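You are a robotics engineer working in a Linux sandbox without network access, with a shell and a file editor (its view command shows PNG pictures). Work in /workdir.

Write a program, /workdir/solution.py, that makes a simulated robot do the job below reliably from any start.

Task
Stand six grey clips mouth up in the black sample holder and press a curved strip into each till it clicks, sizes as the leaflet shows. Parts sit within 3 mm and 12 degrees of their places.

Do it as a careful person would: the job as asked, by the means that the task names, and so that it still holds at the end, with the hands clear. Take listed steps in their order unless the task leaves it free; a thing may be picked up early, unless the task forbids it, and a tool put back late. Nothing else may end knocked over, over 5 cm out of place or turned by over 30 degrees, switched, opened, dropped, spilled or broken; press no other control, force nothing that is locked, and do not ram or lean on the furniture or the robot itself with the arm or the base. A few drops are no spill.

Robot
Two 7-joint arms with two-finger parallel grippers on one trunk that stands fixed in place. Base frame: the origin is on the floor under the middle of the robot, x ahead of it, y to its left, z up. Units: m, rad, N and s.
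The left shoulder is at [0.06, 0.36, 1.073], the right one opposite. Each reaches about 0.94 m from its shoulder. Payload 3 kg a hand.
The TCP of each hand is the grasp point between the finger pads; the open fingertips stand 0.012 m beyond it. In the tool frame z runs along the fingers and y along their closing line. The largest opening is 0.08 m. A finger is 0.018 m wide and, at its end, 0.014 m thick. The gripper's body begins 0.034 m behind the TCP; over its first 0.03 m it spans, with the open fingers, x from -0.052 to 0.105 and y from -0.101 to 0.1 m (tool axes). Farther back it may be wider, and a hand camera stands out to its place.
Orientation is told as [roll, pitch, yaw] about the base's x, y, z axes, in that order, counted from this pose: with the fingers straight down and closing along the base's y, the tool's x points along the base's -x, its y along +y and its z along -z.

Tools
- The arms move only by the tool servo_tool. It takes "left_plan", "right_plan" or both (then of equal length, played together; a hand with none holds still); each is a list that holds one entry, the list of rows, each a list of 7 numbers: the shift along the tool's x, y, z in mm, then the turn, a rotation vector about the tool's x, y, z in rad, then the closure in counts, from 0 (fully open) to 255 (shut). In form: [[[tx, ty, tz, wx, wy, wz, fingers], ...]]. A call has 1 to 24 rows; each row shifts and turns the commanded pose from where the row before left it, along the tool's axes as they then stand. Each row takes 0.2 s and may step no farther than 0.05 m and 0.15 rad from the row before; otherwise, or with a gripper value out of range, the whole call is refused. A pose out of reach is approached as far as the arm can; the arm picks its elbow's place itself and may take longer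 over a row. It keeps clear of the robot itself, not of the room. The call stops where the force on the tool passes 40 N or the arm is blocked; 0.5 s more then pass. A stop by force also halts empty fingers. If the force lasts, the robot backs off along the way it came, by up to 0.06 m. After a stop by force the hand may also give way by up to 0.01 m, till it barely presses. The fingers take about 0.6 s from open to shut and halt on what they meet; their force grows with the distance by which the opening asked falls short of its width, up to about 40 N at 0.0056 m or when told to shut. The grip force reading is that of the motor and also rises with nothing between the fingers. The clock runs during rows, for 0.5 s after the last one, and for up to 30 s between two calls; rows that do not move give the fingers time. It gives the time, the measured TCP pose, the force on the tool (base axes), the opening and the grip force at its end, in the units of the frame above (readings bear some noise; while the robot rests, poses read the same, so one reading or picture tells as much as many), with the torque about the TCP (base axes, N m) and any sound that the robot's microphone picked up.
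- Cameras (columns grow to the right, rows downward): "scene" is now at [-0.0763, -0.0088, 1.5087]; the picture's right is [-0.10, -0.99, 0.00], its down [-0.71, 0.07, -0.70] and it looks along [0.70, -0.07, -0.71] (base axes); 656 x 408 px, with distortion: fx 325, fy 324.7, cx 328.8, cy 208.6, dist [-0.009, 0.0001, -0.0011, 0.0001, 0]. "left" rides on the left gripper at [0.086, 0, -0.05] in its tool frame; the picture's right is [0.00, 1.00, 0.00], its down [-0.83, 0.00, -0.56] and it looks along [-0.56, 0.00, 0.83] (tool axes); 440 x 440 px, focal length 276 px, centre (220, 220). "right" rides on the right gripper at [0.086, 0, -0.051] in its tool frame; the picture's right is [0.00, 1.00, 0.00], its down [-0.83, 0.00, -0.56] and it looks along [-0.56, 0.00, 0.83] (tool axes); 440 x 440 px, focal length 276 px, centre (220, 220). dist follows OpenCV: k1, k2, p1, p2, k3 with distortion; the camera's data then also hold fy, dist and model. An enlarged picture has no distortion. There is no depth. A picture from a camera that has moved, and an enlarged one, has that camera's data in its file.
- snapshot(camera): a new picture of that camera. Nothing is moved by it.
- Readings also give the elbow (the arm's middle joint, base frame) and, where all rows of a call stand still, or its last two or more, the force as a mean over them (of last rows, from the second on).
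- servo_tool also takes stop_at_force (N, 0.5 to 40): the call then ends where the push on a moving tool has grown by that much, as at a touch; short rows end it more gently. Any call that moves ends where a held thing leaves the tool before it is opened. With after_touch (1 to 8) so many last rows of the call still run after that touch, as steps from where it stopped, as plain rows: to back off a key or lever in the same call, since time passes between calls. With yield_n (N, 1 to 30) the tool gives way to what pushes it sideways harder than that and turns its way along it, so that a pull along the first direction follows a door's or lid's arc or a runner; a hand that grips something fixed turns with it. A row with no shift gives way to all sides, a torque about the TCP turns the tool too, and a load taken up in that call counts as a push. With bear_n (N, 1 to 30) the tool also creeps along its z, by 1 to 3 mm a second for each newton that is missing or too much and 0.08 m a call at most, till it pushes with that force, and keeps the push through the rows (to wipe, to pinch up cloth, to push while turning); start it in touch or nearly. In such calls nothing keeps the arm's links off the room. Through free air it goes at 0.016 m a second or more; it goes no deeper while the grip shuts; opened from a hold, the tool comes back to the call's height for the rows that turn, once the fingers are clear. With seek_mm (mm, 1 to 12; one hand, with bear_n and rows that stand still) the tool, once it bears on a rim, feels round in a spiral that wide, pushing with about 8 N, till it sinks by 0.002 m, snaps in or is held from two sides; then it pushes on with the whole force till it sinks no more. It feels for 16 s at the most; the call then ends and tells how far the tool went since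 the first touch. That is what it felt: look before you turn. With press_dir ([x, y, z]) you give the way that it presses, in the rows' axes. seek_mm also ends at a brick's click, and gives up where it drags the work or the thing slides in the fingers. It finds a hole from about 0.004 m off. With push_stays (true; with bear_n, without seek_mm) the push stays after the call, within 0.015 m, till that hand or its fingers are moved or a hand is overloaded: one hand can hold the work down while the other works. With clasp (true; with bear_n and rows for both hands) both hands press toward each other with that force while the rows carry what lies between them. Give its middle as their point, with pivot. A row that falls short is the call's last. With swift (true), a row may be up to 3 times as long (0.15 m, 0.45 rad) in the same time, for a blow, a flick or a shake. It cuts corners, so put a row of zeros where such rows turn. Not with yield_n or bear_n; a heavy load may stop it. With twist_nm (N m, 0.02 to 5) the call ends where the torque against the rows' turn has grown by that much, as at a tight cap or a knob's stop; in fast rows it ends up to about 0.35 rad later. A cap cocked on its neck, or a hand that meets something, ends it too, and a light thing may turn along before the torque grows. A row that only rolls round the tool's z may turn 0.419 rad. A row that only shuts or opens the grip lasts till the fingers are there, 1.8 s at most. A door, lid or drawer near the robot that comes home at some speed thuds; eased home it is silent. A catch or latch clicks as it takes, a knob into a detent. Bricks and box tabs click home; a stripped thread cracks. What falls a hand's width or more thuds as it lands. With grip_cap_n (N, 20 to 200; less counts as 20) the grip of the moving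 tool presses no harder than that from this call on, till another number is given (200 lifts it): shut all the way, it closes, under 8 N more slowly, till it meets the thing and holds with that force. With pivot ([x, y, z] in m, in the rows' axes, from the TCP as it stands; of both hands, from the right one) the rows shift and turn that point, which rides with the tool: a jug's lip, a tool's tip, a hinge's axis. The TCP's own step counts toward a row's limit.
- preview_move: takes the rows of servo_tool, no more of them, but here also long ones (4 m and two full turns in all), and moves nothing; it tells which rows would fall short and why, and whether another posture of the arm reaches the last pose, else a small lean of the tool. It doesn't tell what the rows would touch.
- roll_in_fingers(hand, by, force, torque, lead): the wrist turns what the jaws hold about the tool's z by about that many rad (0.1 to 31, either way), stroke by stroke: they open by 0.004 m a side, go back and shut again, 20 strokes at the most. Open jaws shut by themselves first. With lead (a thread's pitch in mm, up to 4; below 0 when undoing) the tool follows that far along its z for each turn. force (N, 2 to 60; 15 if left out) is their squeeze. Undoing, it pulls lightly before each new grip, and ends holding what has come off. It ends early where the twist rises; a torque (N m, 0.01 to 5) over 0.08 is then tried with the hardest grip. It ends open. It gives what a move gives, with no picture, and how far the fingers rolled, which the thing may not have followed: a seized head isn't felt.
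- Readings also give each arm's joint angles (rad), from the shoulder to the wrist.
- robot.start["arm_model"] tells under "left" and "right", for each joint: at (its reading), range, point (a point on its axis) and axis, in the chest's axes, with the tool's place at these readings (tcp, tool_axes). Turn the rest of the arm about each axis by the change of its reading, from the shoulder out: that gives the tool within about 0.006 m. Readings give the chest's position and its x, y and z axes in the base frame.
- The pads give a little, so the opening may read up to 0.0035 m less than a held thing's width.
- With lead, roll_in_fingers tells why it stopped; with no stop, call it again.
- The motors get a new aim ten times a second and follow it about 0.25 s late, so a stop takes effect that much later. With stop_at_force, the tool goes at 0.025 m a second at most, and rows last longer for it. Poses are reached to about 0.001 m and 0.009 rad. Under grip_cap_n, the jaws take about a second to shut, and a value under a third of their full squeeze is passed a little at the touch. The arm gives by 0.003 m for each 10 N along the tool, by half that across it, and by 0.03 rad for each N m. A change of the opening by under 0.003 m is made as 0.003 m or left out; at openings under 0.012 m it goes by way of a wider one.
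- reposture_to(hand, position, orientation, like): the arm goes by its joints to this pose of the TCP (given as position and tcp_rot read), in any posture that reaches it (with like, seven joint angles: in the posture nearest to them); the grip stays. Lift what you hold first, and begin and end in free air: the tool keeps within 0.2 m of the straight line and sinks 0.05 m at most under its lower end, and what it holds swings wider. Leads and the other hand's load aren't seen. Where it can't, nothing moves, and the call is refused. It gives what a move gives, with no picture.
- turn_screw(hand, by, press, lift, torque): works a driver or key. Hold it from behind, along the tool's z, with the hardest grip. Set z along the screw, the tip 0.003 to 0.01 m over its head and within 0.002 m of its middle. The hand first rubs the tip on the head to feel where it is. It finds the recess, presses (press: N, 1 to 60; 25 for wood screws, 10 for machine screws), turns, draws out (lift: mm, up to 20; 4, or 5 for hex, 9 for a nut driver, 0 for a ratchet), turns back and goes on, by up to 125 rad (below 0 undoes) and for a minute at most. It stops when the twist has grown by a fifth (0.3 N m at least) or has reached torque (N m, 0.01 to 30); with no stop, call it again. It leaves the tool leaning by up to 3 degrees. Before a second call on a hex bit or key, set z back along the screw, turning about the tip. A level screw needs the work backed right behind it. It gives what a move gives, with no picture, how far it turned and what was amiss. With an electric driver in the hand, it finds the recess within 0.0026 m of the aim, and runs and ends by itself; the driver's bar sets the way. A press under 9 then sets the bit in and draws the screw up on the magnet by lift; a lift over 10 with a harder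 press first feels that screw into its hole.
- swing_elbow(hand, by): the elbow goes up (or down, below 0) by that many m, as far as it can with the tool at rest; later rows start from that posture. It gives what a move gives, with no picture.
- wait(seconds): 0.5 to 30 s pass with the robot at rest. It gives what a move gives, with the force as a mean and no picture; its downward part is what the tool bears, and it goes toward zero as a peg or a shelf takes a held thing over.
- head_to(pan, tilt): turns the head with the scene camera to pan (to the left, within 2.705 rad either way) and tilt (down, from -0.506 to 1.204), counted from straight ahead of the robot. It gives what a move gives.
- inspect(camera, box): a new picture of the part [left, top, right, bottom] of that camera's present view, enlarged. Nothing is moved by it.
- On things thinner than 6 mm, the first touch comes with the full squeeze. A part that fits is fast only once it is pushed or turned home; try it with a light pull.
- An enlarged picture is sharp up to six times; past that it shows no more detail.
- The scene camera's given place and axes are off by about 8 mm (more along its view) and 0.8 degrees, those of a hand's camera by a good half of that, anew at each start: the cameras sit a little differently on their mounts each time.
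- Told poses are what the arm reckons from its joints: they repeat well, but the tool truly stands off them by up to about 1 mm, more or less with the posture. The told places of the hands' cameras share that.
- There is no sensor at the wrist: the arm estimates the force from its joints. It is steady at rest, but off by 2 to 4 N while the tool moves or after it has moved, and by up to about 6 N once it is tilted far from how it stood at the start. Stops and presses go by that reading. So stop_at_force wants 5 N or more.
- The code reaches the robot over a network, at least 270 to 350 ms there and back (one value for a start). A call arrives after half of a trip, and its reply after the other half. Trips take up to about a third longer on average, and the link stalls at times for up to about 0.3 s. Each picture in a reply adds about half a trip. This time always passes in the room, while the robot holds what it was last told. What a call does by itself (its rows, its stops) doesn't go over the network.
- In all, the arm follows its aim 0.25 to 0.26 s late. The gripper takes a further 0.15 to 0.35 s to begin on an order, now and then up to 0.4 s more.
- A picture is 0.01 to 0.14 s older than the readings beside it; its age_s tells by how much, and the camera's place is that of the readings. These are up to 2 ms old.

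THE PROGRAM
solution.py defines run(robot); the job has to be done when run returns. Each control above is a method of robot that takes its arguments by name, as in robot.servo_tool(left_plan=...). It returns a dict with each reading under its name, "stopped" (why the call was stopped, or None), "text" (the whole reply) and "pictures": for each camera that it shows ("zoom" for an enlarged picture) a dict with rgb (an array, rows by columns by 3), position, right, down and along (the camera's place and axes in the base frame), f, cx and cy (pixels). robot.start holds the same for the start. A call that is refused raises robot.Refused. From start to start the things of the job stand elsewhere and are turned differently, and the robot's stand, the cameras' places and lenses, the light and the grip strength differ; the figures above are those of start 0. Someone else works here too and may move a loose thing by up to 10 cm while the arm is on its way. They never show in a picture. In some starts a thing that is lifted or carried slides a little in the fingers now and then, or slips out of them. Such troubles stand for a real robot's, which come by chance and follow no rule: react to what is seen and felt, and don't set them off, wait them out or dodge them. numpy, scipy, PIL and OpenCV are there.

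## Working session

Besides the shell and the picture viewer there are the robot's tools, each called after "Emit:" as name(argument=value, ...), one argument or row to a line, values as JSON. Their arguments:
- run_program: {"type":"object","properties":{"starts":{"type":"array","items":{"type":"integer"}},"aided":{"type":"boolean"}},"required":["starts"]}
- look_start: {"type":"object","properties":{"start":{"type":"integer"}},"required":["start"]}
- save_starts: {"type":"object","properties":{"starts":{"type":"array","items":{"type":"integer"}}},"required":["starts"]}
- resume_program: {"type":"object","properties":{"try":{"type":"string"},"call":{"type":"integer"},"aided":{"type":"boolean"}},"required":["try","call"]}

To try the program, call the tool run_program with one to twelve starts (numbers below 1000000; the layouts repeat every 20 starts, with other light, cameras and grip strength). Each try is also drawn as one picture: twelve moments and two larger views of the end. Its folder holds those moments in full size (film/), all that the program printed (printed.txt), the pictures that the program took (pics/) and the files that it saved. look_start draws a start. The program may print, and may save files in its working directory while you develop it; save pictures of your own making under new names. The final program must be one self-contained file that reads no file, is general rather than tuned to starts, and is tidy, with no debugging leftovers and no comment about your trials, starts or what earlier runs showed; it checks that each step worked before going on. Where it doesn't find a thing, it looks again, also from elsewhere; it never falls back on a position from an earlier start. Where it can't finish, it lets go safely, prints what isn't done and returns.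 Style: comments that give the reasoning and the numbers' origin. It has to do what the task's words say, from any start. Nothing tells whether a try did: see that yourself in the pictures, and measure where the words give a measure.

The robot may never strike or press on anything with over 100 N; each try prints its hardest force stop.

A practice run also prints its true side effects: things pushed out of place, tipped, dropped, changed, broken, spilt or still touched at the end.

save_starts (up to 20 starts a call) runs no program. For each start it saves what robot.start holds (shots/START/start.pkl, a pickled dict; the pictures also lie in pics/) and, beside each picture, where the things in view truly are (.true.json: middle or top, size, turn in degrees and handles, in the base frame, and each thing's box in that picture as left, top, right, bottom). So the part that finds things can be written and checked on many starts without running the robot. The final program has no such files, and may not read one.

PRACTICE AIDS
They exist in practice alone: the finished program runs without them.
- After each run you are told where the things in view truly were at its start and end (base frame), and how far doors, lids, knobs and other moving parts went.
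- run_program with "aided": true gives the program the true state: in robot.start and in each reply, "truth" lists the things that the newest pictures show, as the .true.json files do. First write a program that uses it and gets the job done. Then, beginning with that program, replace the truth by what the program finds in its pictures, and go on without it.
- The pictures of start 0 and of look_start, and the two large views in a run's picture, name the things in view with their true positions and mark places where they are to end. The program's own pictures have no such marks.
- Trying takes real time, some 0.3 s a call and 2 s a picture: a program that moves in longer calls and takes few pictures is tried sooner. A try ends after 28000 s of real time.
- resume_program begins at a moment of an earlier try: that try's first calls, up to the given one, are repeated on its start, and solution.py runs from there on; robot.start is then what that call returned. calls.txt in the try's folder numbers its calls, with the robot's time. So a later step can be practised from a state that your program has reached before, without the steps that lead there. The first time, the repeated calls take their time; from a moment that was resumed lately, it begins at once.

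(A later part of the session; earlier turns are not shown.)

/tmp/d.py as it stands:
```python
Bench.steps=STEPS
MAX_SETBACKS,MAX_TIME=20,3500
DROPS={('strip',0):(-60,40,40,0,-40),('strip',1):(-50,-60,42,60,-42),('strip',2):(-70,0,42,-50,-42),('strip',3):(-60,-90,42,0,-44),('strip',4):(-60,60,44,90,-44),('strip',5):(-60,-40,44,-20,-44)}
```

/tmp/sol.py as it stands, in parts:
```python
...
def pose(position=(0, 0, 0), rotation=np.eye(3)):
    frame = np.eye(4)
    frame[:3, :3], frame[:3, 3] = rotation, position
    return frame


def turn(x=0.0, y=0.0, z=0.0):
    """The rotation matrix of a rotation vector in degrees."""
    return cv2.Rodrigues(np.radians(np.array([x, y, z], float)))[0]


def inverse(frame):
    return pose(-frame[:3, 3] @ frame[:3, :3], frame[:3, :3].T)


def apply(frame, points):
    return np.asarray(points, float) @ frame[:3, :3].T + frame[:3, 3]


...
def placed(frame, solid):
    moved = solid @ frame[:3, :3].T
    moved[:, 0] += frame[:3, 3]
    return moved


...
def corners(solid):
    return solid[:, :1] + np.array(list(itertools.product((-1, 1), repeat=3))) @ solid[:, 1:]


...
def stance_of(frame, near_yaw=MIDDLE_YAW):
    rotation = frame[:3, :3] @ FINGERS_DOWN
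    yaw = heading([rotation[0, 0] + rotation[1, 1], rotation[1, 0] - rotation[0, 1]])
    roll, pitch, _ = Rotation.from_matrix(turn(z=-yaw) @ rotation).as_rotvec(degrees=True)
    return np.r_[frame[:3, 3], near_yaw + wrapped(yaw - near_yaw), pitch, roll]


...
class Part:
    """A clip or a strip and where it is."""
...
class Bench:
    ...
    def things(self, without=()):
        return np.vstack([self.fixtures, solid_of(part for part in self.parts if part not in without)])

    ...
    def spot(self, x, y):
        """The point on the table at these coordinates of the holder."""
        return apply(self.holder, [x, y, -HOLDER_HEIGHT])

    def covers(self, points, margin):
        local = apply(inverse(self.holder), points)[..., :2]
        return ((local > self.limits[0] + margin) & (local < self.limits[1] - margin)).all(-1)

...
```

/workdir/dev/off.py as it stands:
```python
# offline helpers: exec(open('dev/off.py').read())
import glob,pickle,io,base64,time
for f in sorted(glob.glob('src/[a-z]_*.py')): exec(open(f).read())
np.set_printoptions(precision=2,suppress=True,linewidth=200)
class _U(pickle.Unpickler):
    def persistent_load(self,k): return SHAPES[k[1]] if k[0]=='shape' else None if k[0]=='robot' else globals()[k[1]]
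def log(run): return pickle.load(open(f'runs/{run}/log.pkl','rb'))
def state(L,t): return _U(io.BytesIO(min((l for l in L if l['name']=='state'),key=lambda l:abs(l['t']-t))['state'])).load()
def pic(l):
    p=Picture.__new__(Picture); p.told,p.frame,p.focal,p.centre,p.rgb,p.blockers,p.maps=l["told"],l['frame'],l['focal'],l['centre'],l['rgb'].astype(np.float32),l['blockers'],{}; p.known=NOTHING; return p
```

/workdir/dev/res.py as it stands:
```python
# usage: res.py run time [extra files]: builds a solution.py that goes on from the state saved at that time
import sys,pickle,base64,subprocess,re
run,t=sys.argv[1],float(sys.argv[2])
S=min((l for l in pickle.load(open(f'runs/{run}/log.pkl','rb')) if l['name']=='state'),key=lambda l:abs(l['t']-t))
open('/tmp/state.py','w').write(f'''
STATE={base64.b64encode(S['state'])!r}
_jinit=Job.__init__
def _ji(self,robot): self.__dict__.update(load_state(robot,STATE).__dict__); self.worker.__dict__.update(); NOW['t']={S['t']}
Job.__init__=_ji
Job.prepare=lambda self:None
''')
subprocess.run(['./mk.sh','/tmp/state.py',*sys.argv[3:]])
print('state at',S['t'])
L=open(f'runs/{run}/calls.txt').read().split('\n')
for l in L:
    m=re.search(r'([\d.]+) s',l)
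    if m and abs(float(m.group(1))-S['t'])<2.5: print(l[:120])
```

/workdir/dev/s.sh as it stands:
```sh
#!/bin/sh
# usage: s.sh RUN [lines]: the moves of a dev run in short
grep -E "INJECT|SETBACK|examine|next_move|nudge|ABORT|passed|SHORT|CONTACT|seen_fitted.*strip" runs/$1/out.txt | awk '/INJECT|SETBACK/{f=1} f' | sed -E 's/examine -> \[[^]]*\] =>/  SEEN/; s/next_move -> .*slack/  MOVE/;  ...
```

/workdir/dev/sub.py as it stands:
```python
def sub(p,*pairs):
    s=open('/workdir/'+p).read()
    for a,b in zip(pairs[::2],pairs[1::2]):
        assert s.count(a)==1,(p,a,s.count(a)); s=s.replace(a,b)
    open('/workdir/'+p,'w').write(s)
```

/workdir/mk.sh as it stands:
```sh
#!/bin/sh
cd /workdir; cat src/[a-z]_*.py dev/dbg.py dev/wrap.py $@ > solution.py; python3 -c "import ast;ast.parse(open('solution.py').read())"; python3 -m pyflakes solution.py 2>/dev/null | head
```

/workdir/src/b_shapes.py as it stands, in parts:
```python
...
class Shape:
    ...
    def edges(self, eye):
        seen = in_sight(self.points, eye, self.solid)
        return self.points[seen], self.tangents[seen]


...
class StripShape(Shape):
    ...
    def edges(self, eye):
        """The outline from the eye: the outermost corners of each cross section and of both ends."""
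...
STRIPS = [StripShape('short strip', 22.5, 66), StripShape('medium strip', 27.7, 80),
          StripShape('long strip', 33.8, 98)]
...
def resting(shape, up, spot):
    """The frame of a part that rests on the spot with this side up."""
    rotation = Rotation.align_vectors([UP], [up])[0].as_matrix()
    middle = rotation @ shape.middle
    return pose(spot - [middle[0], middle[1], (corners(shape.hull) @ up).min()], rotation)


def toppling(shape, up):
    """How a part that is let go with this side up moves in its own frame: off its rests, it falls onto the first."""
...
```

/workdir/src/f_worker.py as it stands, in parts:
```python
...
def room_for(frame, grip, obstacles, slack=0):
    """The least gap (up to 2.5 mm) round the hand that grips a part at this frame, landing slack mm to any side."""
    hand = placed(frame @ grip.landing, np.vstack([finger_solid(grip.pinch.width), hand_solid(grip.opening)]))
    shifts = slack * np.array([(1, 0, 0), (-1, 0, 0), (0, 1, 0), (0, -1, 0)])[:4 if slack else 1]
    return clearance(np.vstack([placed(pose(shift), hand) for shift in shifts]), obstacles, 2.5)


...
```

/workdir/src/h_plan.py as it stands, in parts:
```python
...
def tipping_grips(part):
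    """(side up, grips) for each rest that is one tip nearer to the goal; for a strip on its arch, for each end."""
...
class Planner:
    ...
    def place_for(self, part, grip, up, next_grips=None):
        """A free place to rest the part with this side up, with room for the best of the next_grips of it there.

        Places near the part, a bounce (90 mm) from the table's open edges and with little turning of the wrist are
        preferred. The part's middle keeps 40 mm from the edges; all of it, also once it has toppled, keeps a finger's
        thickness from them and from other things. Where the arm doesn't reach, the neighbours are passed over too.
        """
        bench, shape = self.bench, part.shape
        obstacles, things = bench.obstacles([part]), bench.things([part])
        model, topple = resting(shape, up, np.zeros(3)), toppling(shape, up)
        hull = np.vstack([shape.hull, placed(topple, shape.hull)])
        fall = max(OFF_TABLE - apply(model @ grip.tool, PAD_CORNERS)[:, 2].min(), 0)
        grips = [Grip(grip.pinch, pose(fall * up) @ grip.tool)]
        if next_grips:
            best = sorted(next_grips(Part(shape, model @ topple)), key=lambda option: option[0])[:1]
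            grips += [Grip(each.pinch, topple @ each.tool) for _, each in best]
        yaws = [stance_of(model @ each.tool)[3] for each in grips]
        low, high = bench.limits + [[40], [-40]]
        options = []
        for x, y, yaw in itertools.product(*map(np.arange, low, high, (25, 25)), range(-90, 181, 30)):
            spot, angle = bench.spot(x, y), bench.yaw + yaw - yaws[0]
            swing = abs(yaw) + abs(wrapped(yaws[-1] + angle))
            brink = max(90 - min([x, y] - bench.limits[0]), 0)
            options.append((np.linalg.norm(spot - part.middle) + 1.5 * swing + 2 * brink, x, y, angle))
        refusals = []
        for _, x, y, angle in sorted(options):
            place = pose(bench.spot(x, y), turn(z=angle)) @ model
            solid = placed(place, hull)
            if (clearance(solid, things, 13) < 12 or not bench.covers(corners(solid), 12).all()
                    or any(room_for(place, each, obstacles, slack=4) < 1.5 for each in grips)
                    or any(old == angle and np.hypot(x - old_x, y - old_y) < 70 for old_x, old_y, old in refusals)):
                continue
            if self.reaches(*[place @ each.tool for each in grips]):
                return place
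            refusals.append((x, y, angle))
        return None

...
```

```bash
cd /workdir; cat > /tmp/b.py <<'E'
exec(open('dev/off.py').read())
L=log('070_start128')
J=state(L,882.5); B=J.bench; B.parts=[]
edge=B.limits[0,0]
for s in STRIPS:
    part=Part(s,pose([515,-300,B.height])@resting(s,s.rests[3][1],np.zeros(3)))
    for k,(up,opts) in enumerate(tipping_grips(part)):
        seen=set()
        for c,g in sorted(opts,key=lambda o:o[0]):
            model=resting(s,up,np.zeros(3)); st=stance_of(model@g.tool); pitch=round(st[4])
            if pitch in seen: continue
            seen.add(pitch)
            hull=np.vstack([s.hull,placed(toppling(s,up),s.hull)])
            out=[]
            for yaw in (0,30,60):
                ok=[]
                for d in range(20,110,2):
                    place=pose(B.spot(edge+d,-190),turn(z=B.yaw+yaw-st[3]))@model
                    cov=apply(inverse(B.holder),corners(placed(place,hull)))[...,0].min()-edge
                    if room_for(place,g,B.room,4)>=1.5: ok.append((d,round(cov)))
                out.append((yaw,ok[-1] if ok else None))
            print(s.name,k,'pitch',pitch,'cost %.1f'%c,'pick',round(stance_of(part.frame@g.tool)[4]),'tcp z %.0f'%st[2],out)
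E
python3 /tmp/b.py
```

```text
short strip 0 pitch -70 cost 28.9 pick 44 tcp z 25 [(0, (78, 48)), (30, None), (60, None)]
short strip 0 pitch -76 cost 30.7 pick 38 tcp z 25 [(0, (70, 40)), (30, None), (60, None)]
short strip 1 pitch -70 cost 27.8 pick 45 tcp z 24 [(0, (78, 49)), (30, None), (60, None)]
short strip 1 pitch -76 cost 29.4 pick 39 tcp z 25 [(0, (70, 41)), (30, None), (60, None)]
medium strip 0 pitch -70 cost 26.6 pick 47 tcp z 34 [(0, (78, 41)), (30, None), (60, None)]
medium strip 0 pitch -76 cost 27.0 pick 41 tcp z 33 [(0, (68, 31)), (30, None), (60, None)]
medium strip 1 pitch -70 cost 26.3 pick 47 tcp z 34 [(0, (78, 41)), (30, None), (60, None)]
medium strip 1 pitch -76 cost 26.7 pick 41 tcp z 33 [(0, (68, 31)), (30, None), (60, None)]
long strip 0 pitch -76 cost 25.7 pick 44 tcp z 51 [(0, (72, 24)), (30, None), (60, None)]
long strip 1 pitch -76 cost 25.7 pick 45 tcp z 50 [(0, (72, 25)), (30, None), (60, None)]
```

```bash
cd /workdir/dev; cat > /tmp/e.py <<'E'
from sub import sub
sub('src/h_plan.py',
'''itertools.product(*map(np.arange, low, high, (25, 25)), range(-90, 181, 30)):''',
'''itertools.product(*map(np.arange, low, high, (11, 25)), range(-90, 181, 30)):''',
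'''not bench.covers(corners(solid), 12).all()''','''not bench.covers(corners(solid), 8).all()''',
'''        preferred. The part's middle keeps 40 mm from the edges; all of it, also once it has toppled, keeps a finger's
        thickness from them and from other things. Where the arm doesn't reach, the neighbours are passed over too.
''',
'''        preferred. The part's middle keeps 40 mm from the edges. All of it, also once it has toppled, keeps 8 mm from
        them and a finger's thickness from other things. A hand that hangs over the edge leaves a band of only 15 mm
        for that, hence the finer steps in x. Where the arm doesn't reach, the neighbours are passed over too.
''')
E
PYTHONPATH=. python3 /tmp/e.py; cd ..; python3 /tmp/a.py | tail -9
```

```text
short strip 0 (7.4, array([ 502.7 , -191.  ,  753.25,  180.  ,   44.12,   -0.  ]), array([ 442.26, -224.56,  763.71,  -30.06,  -70.  ,    0.  ]), array([ 442.86, -224.91,  740.95])) 2.9
short strip 64 (np.float64(35.98513458852696), array([ 509.02, -187.86,  755.63,  154.  ,  -15.  ,   -0.  ]), array([ 489.78, -250.21,  755.63,   59.94,  -15.  ,    0.  ]), array([ 486.23, -255.96,  744.84])) 3.5
short strip 170 (7.4, array([ 502.3 , -188.76,  753.53,  170.  ,   44.51,   -0.  ]), array([ 429.07, -155.9 ,  763.8 ,   -0.06,  -70.  ,   -0.  ]), array([ 431.3 , -155.9 ,  739.82])) 17.9
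medium strip 0 (7.4, array([ 497.99, -191.  ,  753.32,  180.  ,   46.99,   -0.  ]), array([ 442.28, -249.59,  773.24,  -30.06,  -70.  ,    0.  ]), array([ 441.11, -248.91,  740.6 ])) 4.9
medium strip 64 (np.float64(46.262107009226895), array([ 513.72, -190.06,  761.03,  -26.  ,   30.  ,   -0.  ]), array([ 506.62, -305.7 ,  761.03,   -0.06,   30.  ,   -0.  ]), array([ 508.18, -305.98,  747.79])) 8.9
medium strip 170 (7.4, array([ 499.02, -188.18,  755.  ,  170.  ,   47.44,   -0.  ]), array([441.51,  37.15, 771.3 ,  29.94, -70.  ,   0.  ]), array([441.73,  37.27, 740.55])) 5.2
long strip 0 (7.4, array([ 495.2 , -191.  ,  758.52,    0.  ,   15.  ,    0.  ]), array([ 502.09, -246.08,  758.52,  -30.06,   15.  ,    0.  ]), array([ 519.23, -255.99,  752.63])) 17.1
long strip 64 (7.4, array([ 504.03, -213.49,  759.6 ,   64.  ,   -0.  ,   -0.  ]), array([ 497.57, -243.46,  759.6 ,  -30.06,   -0.  ,    0.  ]), array([ 519.23, -255.99,  752.63])) 7.2
long strip 170 (7.4, array([ 493.39, -187.19,  759.69,  170.  ,   44.92,   -0.  ]), array([438.51,  35.42, 781.53,  29.94, -76.  ,  -0.  ]), array([438.91,  35.65, 741.79])) 6.5
```

```bash
cd /workdir; python3 dev/res.py 069_start128 320.1 dev/x_drop.py /tmp/d.py
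```

```text
state at 320.1
241 318.7 s servo_tool
242 320.1 s servo_tool
243 320.4 s inspect
244 320.9 s preview_move
245 321.2 s preview_move
```

Emit:
resume_program(
  try="069_start128",
  call=243,
)

```text
start 128: the program ran to its end; ended at 1692 s after 999 calls; force stops 0; side effects: none; picture: runs/071_start128/film.png
truly, at the start (base frame, m): upright grey clip middle [0.541, -0.285, 0.747], turned -68.0 degrees; upright grey clip middle [0.599, -0.101, 0.747], turned -76.0 degrees; upright grey clip middle [0.57, 0.005, 0.755], turned 178.0 degrees; upright grey clip middle [0.643, -0.23, 0.747], turned -172.0 degrees; upright grey clip middle [0.506, -0.294, 0.747], turned -69.0 degrees; upright grey clip middle [0.562, -0.133, 0.755], turned 169.0 degrees; short sample strip middle [0.662, -0.154, 0.762], turned -90.0 degrees; short sample strip middle [0.662, -0.046, 0.762], turned -90.0 degrees; medium sample strip middle [0.667, -0.19, 0.765], turned -90.0 degrees; medium sample strip middle [0.667, -0.082, 0.765], turned -90.0 degrees; long sample strip middle [0.675, -0.01, 0.768], turned -90.0 degrees; long sample strip middle [0.675, -0.118, 0.768], turned -90.0 degrees; ink pad middle [0.36, -0.598, 0.828], turned -180.0 degrees; white sample box lid flap middle [0.445, 0.16, 0.741], turned to 0.0 degrees (shut 90.0, open 0.0); white sample box lid middle [0.445, 0.256, 0.741], turned to 0.0 degrees (shut 90.0, open 0.0); white sample box right lid wing middle [0.329, 0.252, 0.741], turned to 0.0 degrees (shut 90.0, open 0.0)
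truly, at the end (base frame, m): upright grey clip middle [0.561, -0.154, 0.755], turned -90.0 degrees; upright grey clip middle [0.561, -0.082, 0.755], turned -90.0 degrees; upright grey clip middle [0.56, -0.009, 0.755], turned -90.0 degrees; upright grey clip middle [0.561, -0.117, 0.755], turned -90.0 degrees; upright grey clip middle [0.561, -0.19, 0.755], turned -90.0 degrees; upright grey clip middle [0.561, -0.045, 0.755], turned -90.0 degrees; short sample strip middle [0.567, -0.009, 0.766], turned -90.0 degrees; short sample strip middle [0.569, -0.045, 0.765], turned -90.0 degrees; medium sample strip middle [0.575, -0.082, 0.768], turned -90.0 degrees; medium sample strip middle [0.575, -0.117, 0.768], turned -90.0 degrees; long sample strip middle [0.583, -0.19, 0.77], turned -90.0 degrees; long sample strip middle [0.583, -0.154, 0.77], turned -90.0 degrees; leaflet middle [0.794, -0.13, 0.873], turned -90.0 degrees; white sample box lid flap middle [0.445, 0.16, 0.741], turned to 0.0 degrees (shut 90.0, open 0.0); white sample box middle [0.445, 0.462, 0.741], turned -180.0 degrees; white sample box back wall middle [0.445, 0.356, 0.741], turned to -0.0 degrees (shut 90.0, open 0.0)
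truly, parts that move: white sample box lid flap turns from 90 (shut) to 0 (open) degrees: 0 at the start, 0 to 0 on the way, 0 at the end; white sample box lid turns from 90 (shut) to 0 (open) degrees: 0 at the start, 0 to 0 on the way, 0 at the end; white sample box right lid wing turns from 90 (shut) to 0 (open) degrees: 0 at the start, 0 to 0 on the way, 0 at the end; white sample box back wall turns from 90 (shut) to 0 (open) degrees: -0 at the start, -0 to -0 on the way, -0 at the end; white sample box right side turns from 90 (shut) to 0 (open) degrees: 0 at the start, 0 to 0 on the way, 0 at the end; white sample box right back ear turns from 90 (shut) to 0 (open) degrees: 0 at the start, 0 to 0 on the way, 0 at the end; white sample box front wall turns from 90 (shut) to 0 (open) degrees: -0 at the start, -0 to -0 on the way, -0 at the end; white sample box right front ear turns from 90 (shut) to 0 (open) degrees: -0 at the start, -0 to -0 on the way, -0 at the end
Setback with the short strip for place 1: injected
Setback with the short strip for place 2: no short strip is found that the hand can take
Setback with the short strip for place 2: no short strip is found that the hand can take
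Setback with the short strip for place 2: there is no free way for the hand
Setback with the short strip for place 2: the fingers have met something beside the short strip
Setback with the medium strip for place 3: injected
Setback with the medium strip for place 4: injected
Setback with the medium strip for place 4: the medium strip is no longer where it was
Setback with the medium strip for place 4: the medium strip is no longer where it was
Setback with the medium strip for place 4: the right arm was stopped: stopped in row 16 (right hand): the held thing left the tool; the commanded pose is now the measured one
Setback with the medium strip for place 4: no medium strip is found that the hand can take
Setback with the long strip for place 5: there is no free way for the hand
Setback with the long strip for place 6: injected
```

```bash
cd /workdir; sh dev/s.sh 071_start128 100
```

```text
 334.4 INJECT drop at [-46.7 40.4 4.2 ]
 337.2 SETBACK injected q 0.9
 358.3 SEEN short strip at [530.7 -60.2 742.8] up=[-0. -1. -0.] yaw=24 q=0.8/124
 358.3 MOVE 1.5: w=7.4 pick [ 657.0 -154.1 773.7 0.3 -5. -0. ] to GOAL 
 409.8 FITTED True short strip 0 
 409.8 MOVE 0.0: NONE 
 409.8 nudge_for -> short strip at [530.7 -60.2 742.8] up=[-0. -1. -0.] yaw=24 (array([519.5, -30.2, 754.6, 180. , 12. , 0. ]), array([519.5, -48.2, 7
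 437.3 nudge -> [520.5 -47.6 789.6 179.8 12.0 -0.1] 
 437.3 SETBACK no short strip is found that the hand can take q 0.8
 461.9 SEEN short strip at [531.1 -75.4 742.8] up=[-0. -1. 0.] yaw=20 q=0.8/103
 461.9 MOVE 1.5: NONE 
 461.9 MOVE 0: NONE 
 461.9 nudge_for -> short strip at [531.1 -75.4 742.8] up=[-0. -1. 0.] yaw=20 (array([519.9, -45.2, 754.6, 180. , 12. , 0. ]), array([519.9, -63.2, 75
 499.8 nudge -> [521.1 -62.7 789.6 179.7 11.9 0.2] 
 499.8 SETBACK no short strip is found that the hand can take q 0.8/103
 550.5 SEEN short strip at [515.2 -87.0 742.8] up=[-0. -1. -0.] yaw=-31 q=0.8/182
 550.5 MOVE 3.0: w=3.0 pick [510.2 -85.3 752.6 33.8 0. 0. ] to [505.3 48.2 752.6 -0.0 -0. 0. ] 
 572.8 SETBACK there is no free way for the hand q 0.7
 611.3 SEEN short strip at [510.9 45.2 742.8] up=[ 0. -1. 0.] yaw=-79 q=0.8/106
 611.3 MOVE 4.5: w=1.2 pick [499.1 48.7 752.6 190.5 0. 0. ] to [475.4 38.4 752.6 -0.0 0. -0. ] 
 628.6 SETBACK the fingers have met something beside the short strip q 0.7
 656.3 SEEN short strip at [511.3 44.1 742.8] up=[ 0. -1. 0.] yaw=-80 q=0.8/90
 656.3 MOVE 4.5: w=1.2 pick [499.6 47.7 752.6 190.1 0. 0. ] to [475.4 38.4 752.6 -0.0 0. -0. ] 
 716.4 SEEN short strip at [464.9 42.0 742.8] up=[-0. -1. 0.] yaw=92 q=0.9/132
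 716.4 MOVE 4.5: w=35.9 pick [ 464.2 39.6 753.9 -109.9 44. 0. ] to [442.5 44.2 743.4 -0.0 -46. 0. ] 
 794.0 SEEN short strip at [451.8 47.1 740.9] up=[-0.9 -0. 0.3] yaw=-89 q=0.8/100
 794.0 MOVE 4.5: w=7.4 pick [451.8 45.1 752.5 -89.3 0. -0. ] to [466.6 44.0 752.5 -0.0 0. 0. ] 
 846.8 SEEN short strip at [461.7 43.2 740.9] up=[-0.9 -0. 0.3] yaw=-0 q=0.9/128
 846.8 MOVE 4.5: w=7.4 pick [469.8 43.2 753.9 -0.0 43.7 -0. ] to GOAL 
 909.5 FITTED True short strip 1 
 909.5 MOVE 0.0: w=7.4 pick [657.6 -82.1 773.8 0.3 -5. -0. ] to GOAL 
 925.2 INJECT drop at [-61.5 -9.5 9.7]
 928.0 SETBACK injected q 0.9
 952.7 SEEN medium strip at [443.6 -70.2 742.8] up=[ 0. -1. 0.] yaw=162 q=0.8/118
 952.7 MOVE 1.5: w=7.4 pick [ 658.2 -190.1 773.0 0.3 3. -0. ] to GOAL 
 997.5 FITTED False medium strip 2 
1005.0 MOVE 0.0: w=2.6 pick [426.4 -83.1 752.6 173.4 -0. 0. ] to [518.1 37.8 752.6 -60.0 -0. 0. ] 
1037.4 INJECT drop at [ -76.4 -123.2 5.0]
1040.3 SETBACK injected q 0.6
1065.6 SEEN medium strip at [ 508.5 -208.5 742.8] up=[ 0. -1. -0.] yaw=-13 q=0.8/132
1065.6 MOVE 1.5: w=1.2 pick [ 494.3 -225.6 752.6 -103.2 -0. 0. ] to [ 507.1 -236.1 752.6 89.9 0. 0. ] 
1081.6 SETBACK the medium strip is no longer where it was q 0.0
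1110.0 SEEN medium strip at [ 485.0 -296.0 742.8] up=[ 0. -1. -0.] yaw=-14 q=0.8/123
1110.0 MOVE 3.0: w=46.2 pick [ 483.9 -295.4 753.3 135.5 44. 0. ] to [443.0 44.3 742.8 -0.0 -46. 0. ] 
1127.5 SETBACK the medium strip is no longer where it was q 0.4
1156.6 SEEN medium strip at [ 484.8 -295.3 742.8] up=[ 0. -1. -0.] yaw=-15 q=0.8/133
1156.6 MOVE 4.5: w=46.2 pick [ 483.7 -294.7 753.3 135.1 44. 0. ] to [443.0 44.3 742.8 -0.0 -46. 0. ] 
1187.0 SETBACK the right arm was stopped:  16 (right hand): the held thing left the tool; 
1193.1 SETBACK the medium strip has slipped q 0.5
1220.8 SEEN medium strip at [ 463.1 -132.1 746.4 ] up=[-0.5 -0.7 0.4] yaw=-68 q=0.8/129
1220.8 MOVE 4.5: NONE 
1220.8 MOVE 0: NONE 
1220.8 nudge_for -> medium strip at [ 463.1 -132.1 746.4 ] up=[-0.5 -0.7 0.4] yaw=-68 (array([ 437.6, -106.1 , 756.1, 30. , 0. , 0. ]), array([ 446.6,
1243.5 nudge -> [ 446.9 -120.9 791. 30.1 0. 0.1] 
1243.5 SETBACK no medium strip is found that the hand can take q 0.8/117
1266.4 SEEN medium strip at [ 473.6 -136.3 741.6] up=[-0.8 0. 0.5 ] yaw=-2 q=0.9/195
1266.4 MOVE 4.5: NONE 
1266.4 MOVE 0: w=7.4 pick [ 450.5 -135.5 752.8 -2.0 0. 0. ] to [ 474.1 -255.9 752.8 -0.0 0. -0. ] 
1345.8 SEEN medium strip at [ 499.7 -256.7 741.6] up=[-0.8 -0. 0.5 ] yaw=-0 q=0.9/188
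1345.8 MOVE 4.5: w=7.4 pick [ 502.8 -256.7 753.5 -0.4 43.7 -0. ] to GOAL 
1389.1 FITTED True medium strip 3 
1389.1 MOVE 0.0: w=7.4 pick [ 657.7 -118.1 773.0 0.3 3. -0. ] to GOAL 
1403.0 SETBACK there is no free way for the hand q 0.9
1426.8 MOVE 1.5: w=7.4 pick [ 657.7 -118.1 773.0 0.3 3. -0. ] to GOAL 
1473.3 FITTED True long strip 4 
1473.3 MOVE 0.0: w=7.4 pick [656.1 -10.1 773.7 0.3 -5. -0. ] to GOAL 
1492.2 INJECT drop at [-46.2 -45.4 10.5]
1495.0 SETBACK injected q 0.9
1524.4 SEEN long strip at [ 476.9 -159.8 744.7] up=[-0.4 0.8 0.3] yaw=-116 q=0.8/155
1524.4 MOVE 1.5: w=60.3 pick [ 478.3 -162.8 753.5 110.5 6.7 -1.1] to [ 456.2 -276.7 745.4 -30.0 -46. -0. ] 
1620.7 SEEN long strip at [ 465.0 -285.3 742.8 ] up=[-0.7 -0. 0.6] yaw=64 q=0.9/351
1620.7 MOVE 1.5: w=7.4 pick [ 461.7 -292.1 757.2 64.2 41.7 -0. ] to GOAL 
1673.5 FITTED True long strip 5 
```

```bash
cd /workdir; cat src/[a-z]_*.py > solution.py; python3 dev/lint.py; python3 -m pyflakes solution.py; cp solution.py old/final_072.py; rm -rf old/src_072; cp -r src old/src_072
```

```text
unused ['run', '_']
undefined set()
blank lines before ----||def pose(position=(0, 0, 0), rotat
blank lines before ----||def boxes(*spans):|    """The soli
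1918 lines
python3.13: No module named pyflakes
```

Emit:
run_program(
  starts=[132,133,134,135,136,137],
)

```text
start 132: the program ran to its end; ended at 759 s after 543 calls; force stops 0; side effects: none; picture: runs/072_start132/film.png
truly, at the start (base frame, m): upright grey clip middle [0.526, 0.047, 0.747], turned 32.0 degrees; upright grey clip middle [0.436, -0.007, 0.747], turned 108.0 degrees; upright grey clip middle [0.616, -0.036, 0.747], turned -66.0 degrees; upright grey clip middle [0.616, -0.144, 0.747], turned -55.0 degrees; upright grey clip middle [0.547, -0.113, 0.755], turned -102.0 degrees; upright grey clip middle [0.602, -0.27, 0.747], turned 31.0 degrees; short sample strip middle [0.662, -0.154, 0.762], turned -90.0 degrees; short sample strip middle [0.662, -0.046, 0.762], turned -90.0 degrees; medium sample strip middle [0.667, -0.19, 0.765], turned -90.0 degrees; medium sample strip middle [0.667, -0.082, 0.765], turned -90.0 degrees; long sample strip middle [0.675, -0.01, 0.768], turned -90.0 degrees; long sample strip middle [0.675, -0.118, 0.768], turned -90.0 degrees; white sample box lid flap middle [0.445, 0.16, 0.741], turned to 0.0 degrees (shut 90.0, open 0.0); white sample box left lid wing middle [0.56, 0.253, 0.741], turned to 0.0 degrees (shut 90.0, open 0.0); white sample box lid middle [0.445, 0.256, 0.741], turned to 0.0 degrees (shut 90.0, open 0.0); yellow packet middle [0.65, 0.252, 0.75], turned -85.0 degrees
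truly, at the end (base frame, m): upright grey clip middle [0.56, -0.046, 0.755], turned -90.0 degrees; upright grey clip middle [0.561, -0.154, 0.755], turned -90.0 degrees; upright grey clip middle [0.56, -0.01, 0.755], turned -90.0 degrees; upright grey clip middle [0.561, -0.082, 0.755], turned -90.0 degrees; upright grey clip middle [0.561, -0.189, 0.755], turned -90.0 degrees; upright grey clip middle [0.561, -0.118, 0.755], turned -90.0 degrees; short sample strip middle [0.567, -0.046, 0.766], turned -90.0 degrees; short sample strip middle [0.567, -0.01, 0.766], turned -89.0 degrees; medium sample strip middle [0.575, -0.118, 0.768], turned -89.0 degrees; medium sample strip middle [0.575, -0.082, 0.768], turned -90.0 degrees; long sample strip middle [0.583, -0.189, 0.77], turned -89.0 degrees; long sample strip middle [0.583, -0.154, 0.77], turned -90.0 degrees; leaflet middle [0.794, -0.13, 0.873], turned -90.0 degrees; white sample box middle [0.445, 0.462, 0.741], turned -180.0 degrees; white sample box back wall middle [0.445, 0.356, 0.741], turned to -0.0 degrees (shut 90.0, open 0.0); white sample box right side middle [0.319, 0.462, 0.741], turned to 0.0 degrees (shut 90.0, open 0.0)
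truly, parts that move: white sample box lid flap turns from 90 (shut) to 0 (open) degrees: 0 at the start, 0 to 0 on the way, 0 at the end; white sample box left lid wing turns from 90 (shut) to 0 (open) degrees: 0 at the start, 0 to 0 on the way, 0 at the end; white sample box lid turns from 90 (shut) to 0 (open) degrees: 0 at the start, 0 to 0 on the way, 0 at the end; white sample box back wall turns from 90 (shut) to 0 (open) degrees: -0 at the start, -0 to -0 on the way, -0 at the end; white sample box right side turns from 90 (shut) to 0 (open) degrees: 0 at the start, 0 to 0 on the way, 0 at the end; white sample box right back ear turns from 90 (shut) to 0 (open) degrees: 0 at the start, 0 to 0 on the way, 0 at the end; white sample box right lid wing turns from 90 (shut) to 0 (open) degrees: 0 at the start, 0 to 0 on the way, 0 at the end
Setback with the clip for place 1: the right arm was stopped: stopped in row 3 (right hand): the held thing left the tool; the commanded pose is now the measured one

start 133: the program ran to its end; ended at 590 s after 409 calls; force stops 0; side effects: none; picture: runs/072_start133/film.png
truly, at the start (base frame, m): upright grey clip middle [0.646, -0.166, 0.747], turned -142.0 degrees; upright grey clip middle [0.612, -0.306, 0.747], turned -36.0 degrees; upright grey clip middle [0.716, 0.033, 0.747], turned -176.0 degrees; upright grey clip middle [0.522, 0.071, 0.747], turned -55.0 degrees; upright grey clip middle [0.683, 0.024, 0.747], turned -163.0 degrees; upright grey clip middle [0.556, -0.068, 0.747], turned -89.0 degrees; short sample strip middle [0.712, -0.154, 0.762], turned -90.0 degrees; short sample strip middle [0.712, -0.046, 0.762], turned -90.0 degrees; medium sample strip middle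 [0.717, -0.19, 0.765], turned -90.0 degrees; medium sample strip middle [0.717, -0.082, 0.765], turned -90.0 degrees; long sample strip middle [0.725, -0.01, 0.768], turned -90.0 degrees; long sample strip middle [0.725, -0.118, 0.768], turned -90.0 degrees; white sample box lid flap middle [0.495, 0.159, 0.741], turned to 0.0 degrees (shut 90.0, open 0.0); white sample box left lid wing middle [0.61, 0.252, 0.741], turned to 0.0 degrees (shut 90.0, open 0.0); white sample box lid middle [0.495, 0.255, 0.741], turned to 0.0 degrees (shut 90.0, open 0.0); yellow packet middle [0.7, 0.252, 0.75], turned -85.0 degrees
truly, at the end (base frame, m): upright grey clip middle [0.621, -0.137, 0.75], turned -134.0 degrees; upright grey clip middle [0.716, 0.033, 0.747], turned -176.0 degrees; upright grey clip middle [0.522, 0.071, 0.747], turned -55.0 degrees; upright grey clip middle [0.61, -0.046, 0.755], turned -90.0 degrees; upright grey clip middle [0.61, -0.01, 0.755], turned -90.0 degrees; short sample strip middle [0.712, -0.154, 0.762], turned -90.0 degrees; short sample strip middle [0.712, -0.046, 0.762], turned -90.0 degrees; medium sample strip middle [0.717, -0.19, 0.765], turned -90.0 degrees; medium sample strip middle [0.717, -0.082, 0.765], turned -90.0 degrees; long sample strip middle [0.725, -0.01, 0.768], turned -90.0 degrees; long sample strip middle [0.725, -0.118, 0.768], turned -90.0 degrees; leaflet middle [0.846, -0.149, 0.873], turned -90.0 degrees; white sample box right side middle [0.369, 0.462, 0.741], turned to 0.0 degrees (shut 90.0, open 0.0); white sample box right back ear middle [0.37, 0.356, 0.741], turned to 0.0 degrees (shut 90.0, open 0.0); white sample box middle [0.495, 0.462, 0.741], turned -180.0 degrees; white sample box back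 wall middle [0.495, 0.356, 0.741], turned to -0.0 degrees (shut 90.0, open 0.0)
truly, parts that move: white sample box lid flap turns from 90 (shut) to 0 (open) degrees: 0 at the start, 0 to 0 on the way, 0 at the end; white sample box left lid wing turns from 90 (shut) to 0 (open) degrees: 0 at the start, 0 to 0 on the way, 0 at the end; white sample box lid turns from 90 (shut) to 0 (open) degrees: 0 at the start, 0 to 0 on the way, 0 at the end; white sample box right side turns from 90 (shut) to 0 (open) degrees: 0 at the start, 0 to 0 on the way, 0 at the end; white sample box right back ear turns from 90 (shut) to 0 (open) degrees: 0 at the start, 0 to 0 on the way, 0 at the end; white sample box back wall turns from 90 (shut) to 0 (open) degrees: -0 at the start, -0 to -0 on the way, -0 at the end; white sample box right lid wing turns from 90 (shut) to 0 (open) degrees: 0 at the start, 0 to 0 on the way, 0 at the end
Setback with the clip for place 2: the right arm was stopped: stopped in row 2 (right hand): the held thing left the tool; the commanded pose is now the measured one
Setback with the clip for place 3: the right arm was stopped: stopped in row 6 (right hand): the held thing left the tool; the commanded pose is now the measured one
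Setback with the clip for place 3: no clip is found that the hand can take
Setback with the clip for place 3: no clip is found that the hand can take
Setback with the clip for place 3: no clip is found that the hand can take
Setback with the clip for place 3: no clip is found that the hand can take
Setback with the clip for place 3: no clip is found that the hand can take
Setback with the clip for place 3: no clip is found that the hand can take
Setback with the clip for place 3: no clip is found that the hand can take
Setback with the clip for place 3: no clip is found that the hand can take
Setback with the clip for place 3: no clip is found that the hand can take
Setback with the clip for place 3: no clip is found that the hand can take
Setback with the clip for place 3: no clip is found that the hand can take
Setback with the clip for place 3: no clip is found that the hand can take
Setback with the clip for place 3: no clip is found that the hand can take
Setback with the clip for place 3: no clip is found that the hand can take
Setback with the clip for place 3: no clip is found that the hand can take
Stopped: no clip is found that the hand can take
Not done: the clip at place 3 from the left.
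Not done: the clip at place 4 from the left.
Not done: the clip at place 5 from the left.
Not done: the clip at place 6 from the left.
Not done: the short strip at place 1 from the left.
Not done: the short strip at place 2 from the left.
Not done: the medium strip at place 3 from the left.
Not done: the medium strip at place 4 from the left.
Not done: the long strip at place 5 from the left.
Not done: the long strip at place 6 from the left.

start 134: the program ran to its end; ended at 773 s after 512 calls; force stops 0; side effects: none; picture: runs/072_start134/film.png
truly, at the start (base frame, m): upright grey clip middle [0.6, -0.105, 0.742], turned 87.0 degrees; upright grey clip middle [0.576, 0.055, 0.747], turned -13.0 degrees; upright grey clip middle [0.552, -0.308, 0.747], turned 49.0 degrees; upright grey clip middle [0.533, -0.091, 0.747], turned 17.0 degrees; upright grey clip middle [0.71, 0.084, 0.747], turned -95.0 degrees; upright grey clip middle [0.601, -0.239, 0.747], turned 132.0 degrees; short sample strip middle [0.762, -0.154, 0.762], turned -90.0 degrees; short sample strip middle [0.762, -0.046, 0.762], turned -90.0 degrees; medium sample strip middle [0.767, -0.19, 0.765], turned -90.0 degrees; medium sample strip middle [0.767, -0.082, 0.765], turned -90.0 degrees; long sample strip middle [0.775, -0.01, 0.768], turned -90.0 degrees; long sample strip middle [0.775, -0.118, 0.768], turned -90.0 degrees; white sample box lid flap middle [0.545, 0.16, 0.741], turned to 0.0 degrees (shut 90.0, open 0.0); white sample box left lid wing middle [0.66, 0.253, 0.741], turned to 0.0 degrees (shut 90.0, open 0.0); white sample box lid middle [0.545, 0.256, 0.741], turned to 0.0 degrees (shut 90.0, open 0.0); yellow packet middle [0.75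, 0.252, 0.75], turned -85.0 degrees
truly, at the end (base frame, m): upright grey clip middle [0.661, -0.19, 0.755], turned -90.0 degrees; upright grey clip middle [0.66, -0.009, 0.755], turned -90.0 degrees; upright grey clip middle [0.661, -0.154, 0.755], turned -90.0 degrees; upright grey clip middle [0.66, -0.045, 0.755], turned -90.0 degrees; upright grey clip middle [0.661, -0.118, 0.755], turned -90.0 degrees; upright grey clip middle [0.661, -0.081, 0.755], turned -90.0 degrees; short sample strip middle [0.667, -0.045, 0.766], turned -90.0 degrees; short sample strip middle [0.666, -0.009, 0.766], turned -90.0 degrees; medium sample strip middle [0.675, -0.118, 0.768], turned -90.0 degrees; medium sample strip middle [0.675, -0.081, 0.768], turned -90.0 degrees; long sample strip middle [0.683, -0.19, 0.77], turned -89.0 degrees; long sample strip middle [0.683, -0.155, 0.77], turned -92.0 degrees; leaflet middle [0.894, -0.13, 0.873], turned -90.0 degrees; white sample box right side middle [0.419, 0.462, 0.741], turned to 0.0 degrees (shut 90.0, open 0.0); white sample box right back ear middle [0.419, 0.357, 0.741], turned to 0.0 degrees (shut 90.0, open 0.0); white sample box lid flap middle [0.545, 0.16, 0.741], turned to 0.0 degrees (shut 90.0, open 0.0)
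truly, parts that move: white sample box lid flap turns from 90 (shut) to 0 (open) degrees: 0 at the start, 0 to 0 on the way, 0 at the end; white sample box left lid wing turns from 90 (shut) to 0 (open) degrees: 0 at the start, 0 to 0 on the way, 0 at the end; white sample box lid turns from 90 (shut) to 0 (open) degrees: 0 at the start, 0 to 0 on the way, 0 at the end; white sample box right side turns from 90 (shut) to 0 (open) degrees: 0 at the start, 0 to 0 on the way, 0 at the end; white sample box right back ear turns from 90 (shut) to 0 (open) degrees: 0 at the start, 0 to 0 on the way, 0 at the end; white sample box right front ear turns from 90 (shut) to 0 (open) degrees: -0 at the start, -0 to -0 on the way, -0 at the end; white sample box right lid wing turns from 90 (shut) to 0 (open) degrees: 0 at the start, 0 to 0 on the way, 0 at the end

start 135: the program ran to its end; ended at 742 s after 537 calls; force stops 0; side effects: none; picture: runs/072_start135/film.png
truly, at the start (base frame, m): upright grey clip middle [0.679, -0.023, 0.744], turned -163.0 degrees; upright grey clip middle [0.651, -0.186, 0.755], turned -44.0 degrees; upright grey clip middle [0.577, 0.003, 0.747], turned -40.0 degrees; upright grey clip middle [0.626, -0.412, 0.747], turned -180.0 degrees; upright grey clip middle [0.614, -0.275, 0.747], turned -41.0 degrees; upright grey clip middle [0.725, -0.008, 0.747], turned -157.0 degrees; short sample strip middle [0.762, -0.204, 0.762], turned -90.0 degrees; short sample strip middle [0.762, -0.096, 0.762], turned -90.0 degrees; medium sample strip middle [0.767, -0.24, 0.765], turned -90.0 degrees; medium sample strip middle [0.767, -0.132, 0.765], turned -90.0 degrees; long sample strip middle [0.775, -0.06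, 0.768], turned -90.0 degrees; long sample strip middle [0.775, -0.168, 0.768], turned -90.0 degrees; ink pad middle [0.46, -0.648, 0.828], turned -180.0 degrees; white sample box left lid wing middle [0.66, 0.203, 0.741], turned to 0.0 degrees (shut 90.0, open 0.0); white sample box lid flap middle [0.545, 0.11, 0.741], turned to 0.0 degrees (shut 90.0, open 0.0); white sample box lid middle [0.545, 0.206, 0.741], turned to 0.0 degrees (shut 90.0, open 0.0)
truly, at the end (base frame, m): upright grey clip middle [0.661, -0.239, 0.755], turned -90.0 degrees; upright grey clip middle [0.66, -0.059, 0.755], turned -90.0 degrees; upright grey clip middle [0.661, -0.167, 0.755], turned -90.0 degrees; upright grey clip middle [0.661, -0.203, 0.755], turned -90.0 degrees; upright grey clip middle [0.661, -0.131, 0.755], turned -90.0 degrees; upright grey clip middle [0.66, -0.095, 0.755], turned -90.0 degrees; short sample strip middle [0.667, -0.095, 0.766], turned -90.0 degrees; short sample strip middle [0.667, -0.059, 0.766], turned -90.0 degrees; medium sample strip middle [0.675, -0.167, 0.768], turned -90.0 degrees; medium sample strip middle [0.675, -0.132, 0.768], turned -90.0 degrees; long sample strip middle [0.683, -0.239, 0.77], turned -90.0 degrees; long sample strip middle [0.683, -0.203, 0.77], turned -90.0 degrees; leaflet middle [0.894, -0.18, 0.873], turned -90.0 degrees; white sample box lid flap middle [0.545, 0.11, 0.741], turned to 0.0 degrees (shut 90.0, open 0.0); white sample box right side middle [0.419, 0.412, 0.741], turned to 0.0 degrees (shut 90.0, open 0.0); white sample box right front ear middle [0.419, 0.519, 0.741], turned to -0.0 degrees (shut 90.0, open 0.0)
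truly, parts that move: white sample box left lid wing turns from 90 (shut) to 0 (open) degrees: 0 at the start, 0 to 0 on the way, 0 at the end; white sample box lid flap turns from 90 (shut) to 0 (open) degrees: 0 at the start, 0 to 0 on the way, 0 at the end; white sample box lid turns from 90 (shut) to 0 (open) degrees: 0 at the start, 0 to 0 on the way, 0 at the end; white sample box right side turns from 90 (shut) to 0 (open) degrees: 0 at the start, 0 to 0 on the way, 0 at the end; white sample box right front ear turns from 90 (shut) to 0 (open) degrees: -0 at the start, -0 to -0 on the way, -0 at the end; white sample box right back ear turns from 90 (shut) to 0 (open) degrees: 0 at the start, 0 to 0 on the way, 0 at the end; white sample box right lid wing turns from 90 (shut) to 0 (open) degrees: 0 at the start, 0 to 0 on the way, 0 at the end
Setback with the clip for place 4: the clip has slipped

start 136: the program ran to its end; ended at 613 s after 458 calls; force stops 1, the hardest at 40 N; side effects: none; picture: runs/072_start136/film.png
truly, at the start (base frame, m): upright grey clip middle [0.607, -0.124, 0.747], turned 106.0 degrees; upright grey clip middle [0.517, -0.087, 0.747], turned 165.0 degrees; upright grey clip middle [0.622, -0.01, 0.747], turned -110.0 degrees; upright grey clip middle [0.627, 0.064, 0.747], turned -161.0 degrees; upright grey clip middle [0.559, 0.005, 0.755], turned 169.0 degrees; upright grey clip middle [0.474, 0.059, 0.747], turned 92.0 degrees; short sample strip middle [0.662, -0.154, 0.762], turned -90.0 degrees; short sample strip middle [0.662, -0.046, 0.762], turned -90.0 degrees; medium sample strip middle [0.667, -0.19, 0.765], turned -90.0 degrees; medium sample strip middle [0.667, -0.082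, 0.765], turned -90.0 degrees; long sample strip middle [0.675, -0.01, 0.768], turned -90.0 degrees; long sample strip middle [0.675, -0.118, 0.768], turned -90.0 degrees; white sample box lid flap middle [0.445, 0.159, 0.741], turned to 0.0 degrees (shut 90.0, open 0.0); white sample box left lid wing middle [0.56, 0.252, 0.741], turned to 0.0 degrees (shut 90.0, open 0.0); white sample box lid middle [0.445, 0.255, 0.741], turned to 0.0 degrees (shut 90.0, open 0.0); yellow packet middle [0.65, 0.252, 0.75], turned -85.0 degrees
truly, at the end (base frame, m): upright grey clip middle [0.561, -0.082, 0.755], turned -90.0 degrees; upright grey clip middle [0.56, -0.046, 0.755], turned -90.0 degrees; upright grey clip middle [0.561, -0.118, 0.755], turned -90.0 degrees; upright grey clip middle [0.561, -0.154, 0.755], turned -90.0 degrees; upright grey clip middle [0.56, -0.01, 0.755], turned -90.0 degrees; upright grey clip middle [0.561, -0.19, 0.755], turned -90.0 degrees; short sample strip middle [0.567, -0.046, 0.766], turned -90.0 degrees; short sample strip middle [0.566, -0.01, 0.766], turned -90.0 degrees; medium sample strip middle [0.575, -0.118, 0.768], turned -90.0 degrees; medium sample strip middle [0.575, -0.082, 0.768], turned -90.0 degrees; long sample strip middle [0.583, -0.19, 0.77], turned -90.0 degrees; long sample strip middle [0.583, -0.154, 0.77], turned -90.0 degrees; leaflet middle [0.794, -0.13, 0.873], turned -90.0 degrees; white sample box middle [0.445, 0.462, 0.741], turned -180.0 degrees; white sample box back wall middle [0.445, 0.356, 0.741], turned to -0.0 degrees (shut 90.0, open 0.0); white sample box right side middle [0.319, 0.462, 0.741], turned to 0.0 degrees (shut 90.0, open 0.0)
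truly, parts that move: white sample box lid flap turns from 90 (shut) to 0 (open) degrees: 0 at the start, 0 to 0 on the way, 0 at the end; white sample box left lid wing turns from 90 (shut) to 0 (open) degrees: 0 at the start, 0 to 0 on the way, 0 at the end; white sample box lid turns from 90 (shut) to 0 (open) degrees: 0 at the start, 0 to 0 on the way, 0 at the end; white sample box back wall turns from 90 (shut) to 0 (open) degrees: -0 at the start, -0 to -0 on the way, -0 at the end; white sample box right side turns from 90 (shut) to 0 (open) degrees: 0 at the start, 0 to 0 on the way, 0 at the end; white sample box right back ear turns from 90 (shut) to 0 (open) degrees: 0 at the start, 0 to 0 on the way, 0 at the end; white sample box right lid wing turns from 90 (shut) to 0 (open) degrees: 0 at the start, 0 to 0 on the way, 0 at the end

start 137: the program ran to its end; ended at 654 s after 465 calls; force stops 0; side effects: none; picture: runs/072_start137/film.png
truly, at the start (base frame, m): upright grey clip middle [0.765, -0.247, 0.747], turned -64.0 degrees; upright grey clip middle [0.652, -0.03, 0.747], turned 157.0 degrees; upright grey clip middle [0.653, -0.316, 0.747], turned 74.0 degrees; upright grey clip middle [0.699, -0.018, 0.747], turned 56.0 degrees; upright grey clip middle [0.762, -0.282, 0.747], turned -6.0 degrees; upright grey clip middle [0.766, -0.104, 0.747], turned 152.0 degrees; short sample strip middle [0.812, -0.254, 0.762], turned -90.0 degrees; short sample strip middle [0.812, -0.146, 0.762], turned -90.0 degrees; medium sample strip middle [0.817, -0.29, 0.765], turned -90.0 degrees; medium sample strip middle [0.817, -0.182, 0.765], turned -90.0 degrees; long sample strip middle [0.825, -0.11, 0.768], turned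 -90.0 degrees; long sample strip middle [0.825, -0.218, 0.768], turned -90.0 degrees; white sample box right lid wing middle [0.479, 0.153, 0.741], turned to 0.0 degrees (shut 90.0, open 0.0); white sample box lid flap middle [0.595, 0.06, 0.741], turned to 0.0 degrees (shut 90.0, open 0.0); ink pad middle [0.51, -0.698, 0.828], turned -180.0 degrees; white sample box lid middle [0.595, 0.156, 0.741], turned to 0.0 degrees (shut 90.0, open 0.0)
truly, at the end (base frame, m): upright grey clip middle [0.71, -0.146, 0.755], turned -90.0 degrees; upright grey clip middle [0.711, -0.254, 0.755], turned -90.0 degrees; upright grey clip middle [0.711, -0.218, 0.755], turned -90.0 degrees; upright grey clip middle [0.711, -0.29, 0.755], turned -90.0 degrees; upright grey clip middle [0.711, -0.182, 0.755], turned -90.0 degrees; upright grey clip middle [0.71, -0.11, 0.755], turned -90.0 degrees; short sample strip middle [0.717, -0.146, 0.766], turned -90.0 degrees; short sample strip middle [0.717, -0.11, 0.766], turned -90.0 degrees; medium sample strip middle [0.725, -0.218, 0.768], turned -90.0 degrees; medium sample strip middle [0.725, -0.181, 0.768], turned -90.0 degrees; long sample strip middle [0.733, -0.29, 0.77], turned -90.0 degrees; long sample strip middle [0.733, -0.254, 0.77], turned -90.0 degrees; leaflet middle [0.944, -0.23, 0.873], turned -90.0 degrees; white sample box lid flap middle [0.595, 0.06, 0.741], turned to 0.0 degrees (shut 90.0, open 0.0); white sample box right front ear middle [0.469, 0.469, 0.741], turned to -0.0 degrees (shut 90.0, open 0.0); white sample box right side middle [0.469, 0.362, 0.741], turned to 0.0 degrees (shut 90.0, open 0.0)
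truly, parts that move: white sample box right lid wing turns from 90 (shut) to 0 (open) degrees: 0 at the start, 0 to 0 on the way, 0 at the end; white sample box lid flap turns from 90 (shut) to 0 (open) degrees: 0 at the start, 0 to 0 on the way, 0 at the end; white sample box lid turns from 90 (shut) to 0 (open) degrees: 0 at the start, 0 to 0 on the way, 0 at the end; white sample box right front ear turns from 90 (shut) to 0 (open) degrees: -0 at the start, -0 to -0 on the way, -0 at the end; white sample box right side turns from 90 (shut) to 0 (open) degrees: 0 at the start, 0 to 0 on the way, 0 at the end; white sample box right back ear turns from 90 (shut) to 0 (open) degrees: 0 at the start, 0 to 0 on the way, 0 at the end; white sample box front wall turns from 90 (shut) to 0 (open) degrees: -0 at the start, -0 to -0 on the way, -0 at the end; white sample box left lid wing turns from 90 (shut) to 0 (open) degrees: 0 at the start, 0 to 0 on the way, 0 at the end
```

```bash
cd /workdir; ls runs/072_start133/pics | grep png | wc -l; ls runs/072_start133/pics | grep png | tail -12; tail -40 runs/072_start133/calls.txt; cat dev/pm.py
```

```text
208
431_zoom.png
434_zoom.png
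437_zoom.png
438_zoom.png
439_zoom.png
440_zoom.png
441_zoom.png
442_zoom.png
443_zoom.png
444_zoom.png
448_zoom.png
451_zoom.png
370 521.9 s inspect
371 522.6 s preview_move
372 525.0 s servo_tool
373 525.3 s inspect
374 525.9 s preview_move
375 529.5 s servo_tool
376 529.9 s inspect
377 539.9 s preview_move
378 543.1 s servo_tool
379 543.4 s inspect
380 543.9 s inspect
381 544.4 s inspect
382 544.9 s inspect
383 545.4 s inspect
384 545.9 s inspect
385 546.4 s inspect
386 546.9 s inspect
387 547.7 s preview_move
388 550.1 s servo_tool
389 550.5 s inspect
390 551.0 s preview_move
391 553.9 s servo_tool
392 554.4 s inspect
393 564.3 s preview_move
394 567.4 s servo_tool
395 567.8 s inspect
396 568.3 s inspect
397 568.8 s inspect
398 569.3 s inspect
399 569.8 s inspect
400 570.3 s inspect
401 570.8 s inspect
402 571.3 s inspect
403 572.1 s preview_move
404 574.5 s servo_tool
405 574.9 s inspect
406 575.3 s preview_move
407 578.2 s servo_tool
408 578.5 s inspect
409 589.9 s servo_tool
# usage: pm.py run cols n1 n2 ... : montage of saved pictures by call number
import sys,cv2,numpy as np,glob,os
def table(run):
    calls=[int(l.split()[0]) for l in open(f'runs/{run}/calls.txt') if 'inspect' in l]
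    files=sorted(glob.glob(f'runs/{run}/pics/*_zoom.png'),key=lambda f:int(os.path.basename(f).split('_')[0]))
    return dict(zip(calls,files))
if __name__=='__main__':
    run,cols=sys.argv[1],int(sys.argv[2]); ims=[]; T=table(run)
    for n in sys.argv[3:]:
        im=cv2.resize(cv2.rotate(np.clip(cv2.imread(T[int(n)])*1.2,0,255).astype(np.uint8),cv2.ROTATE_180),(280,280),interpolation=cv2.INTER_AREA)
        cv2.putText(im,n,(3,14),0,0.5,(0,255,255),1); ims.append(im)
    while len(ims)%cols: ims.append(np.zeros_like(ims[0]))
    cv2.imwrite('pics/m.png',np.vstack([np.hstack(ims[i:i+cols]) for i in range(0,len(ims),cols)]))
```

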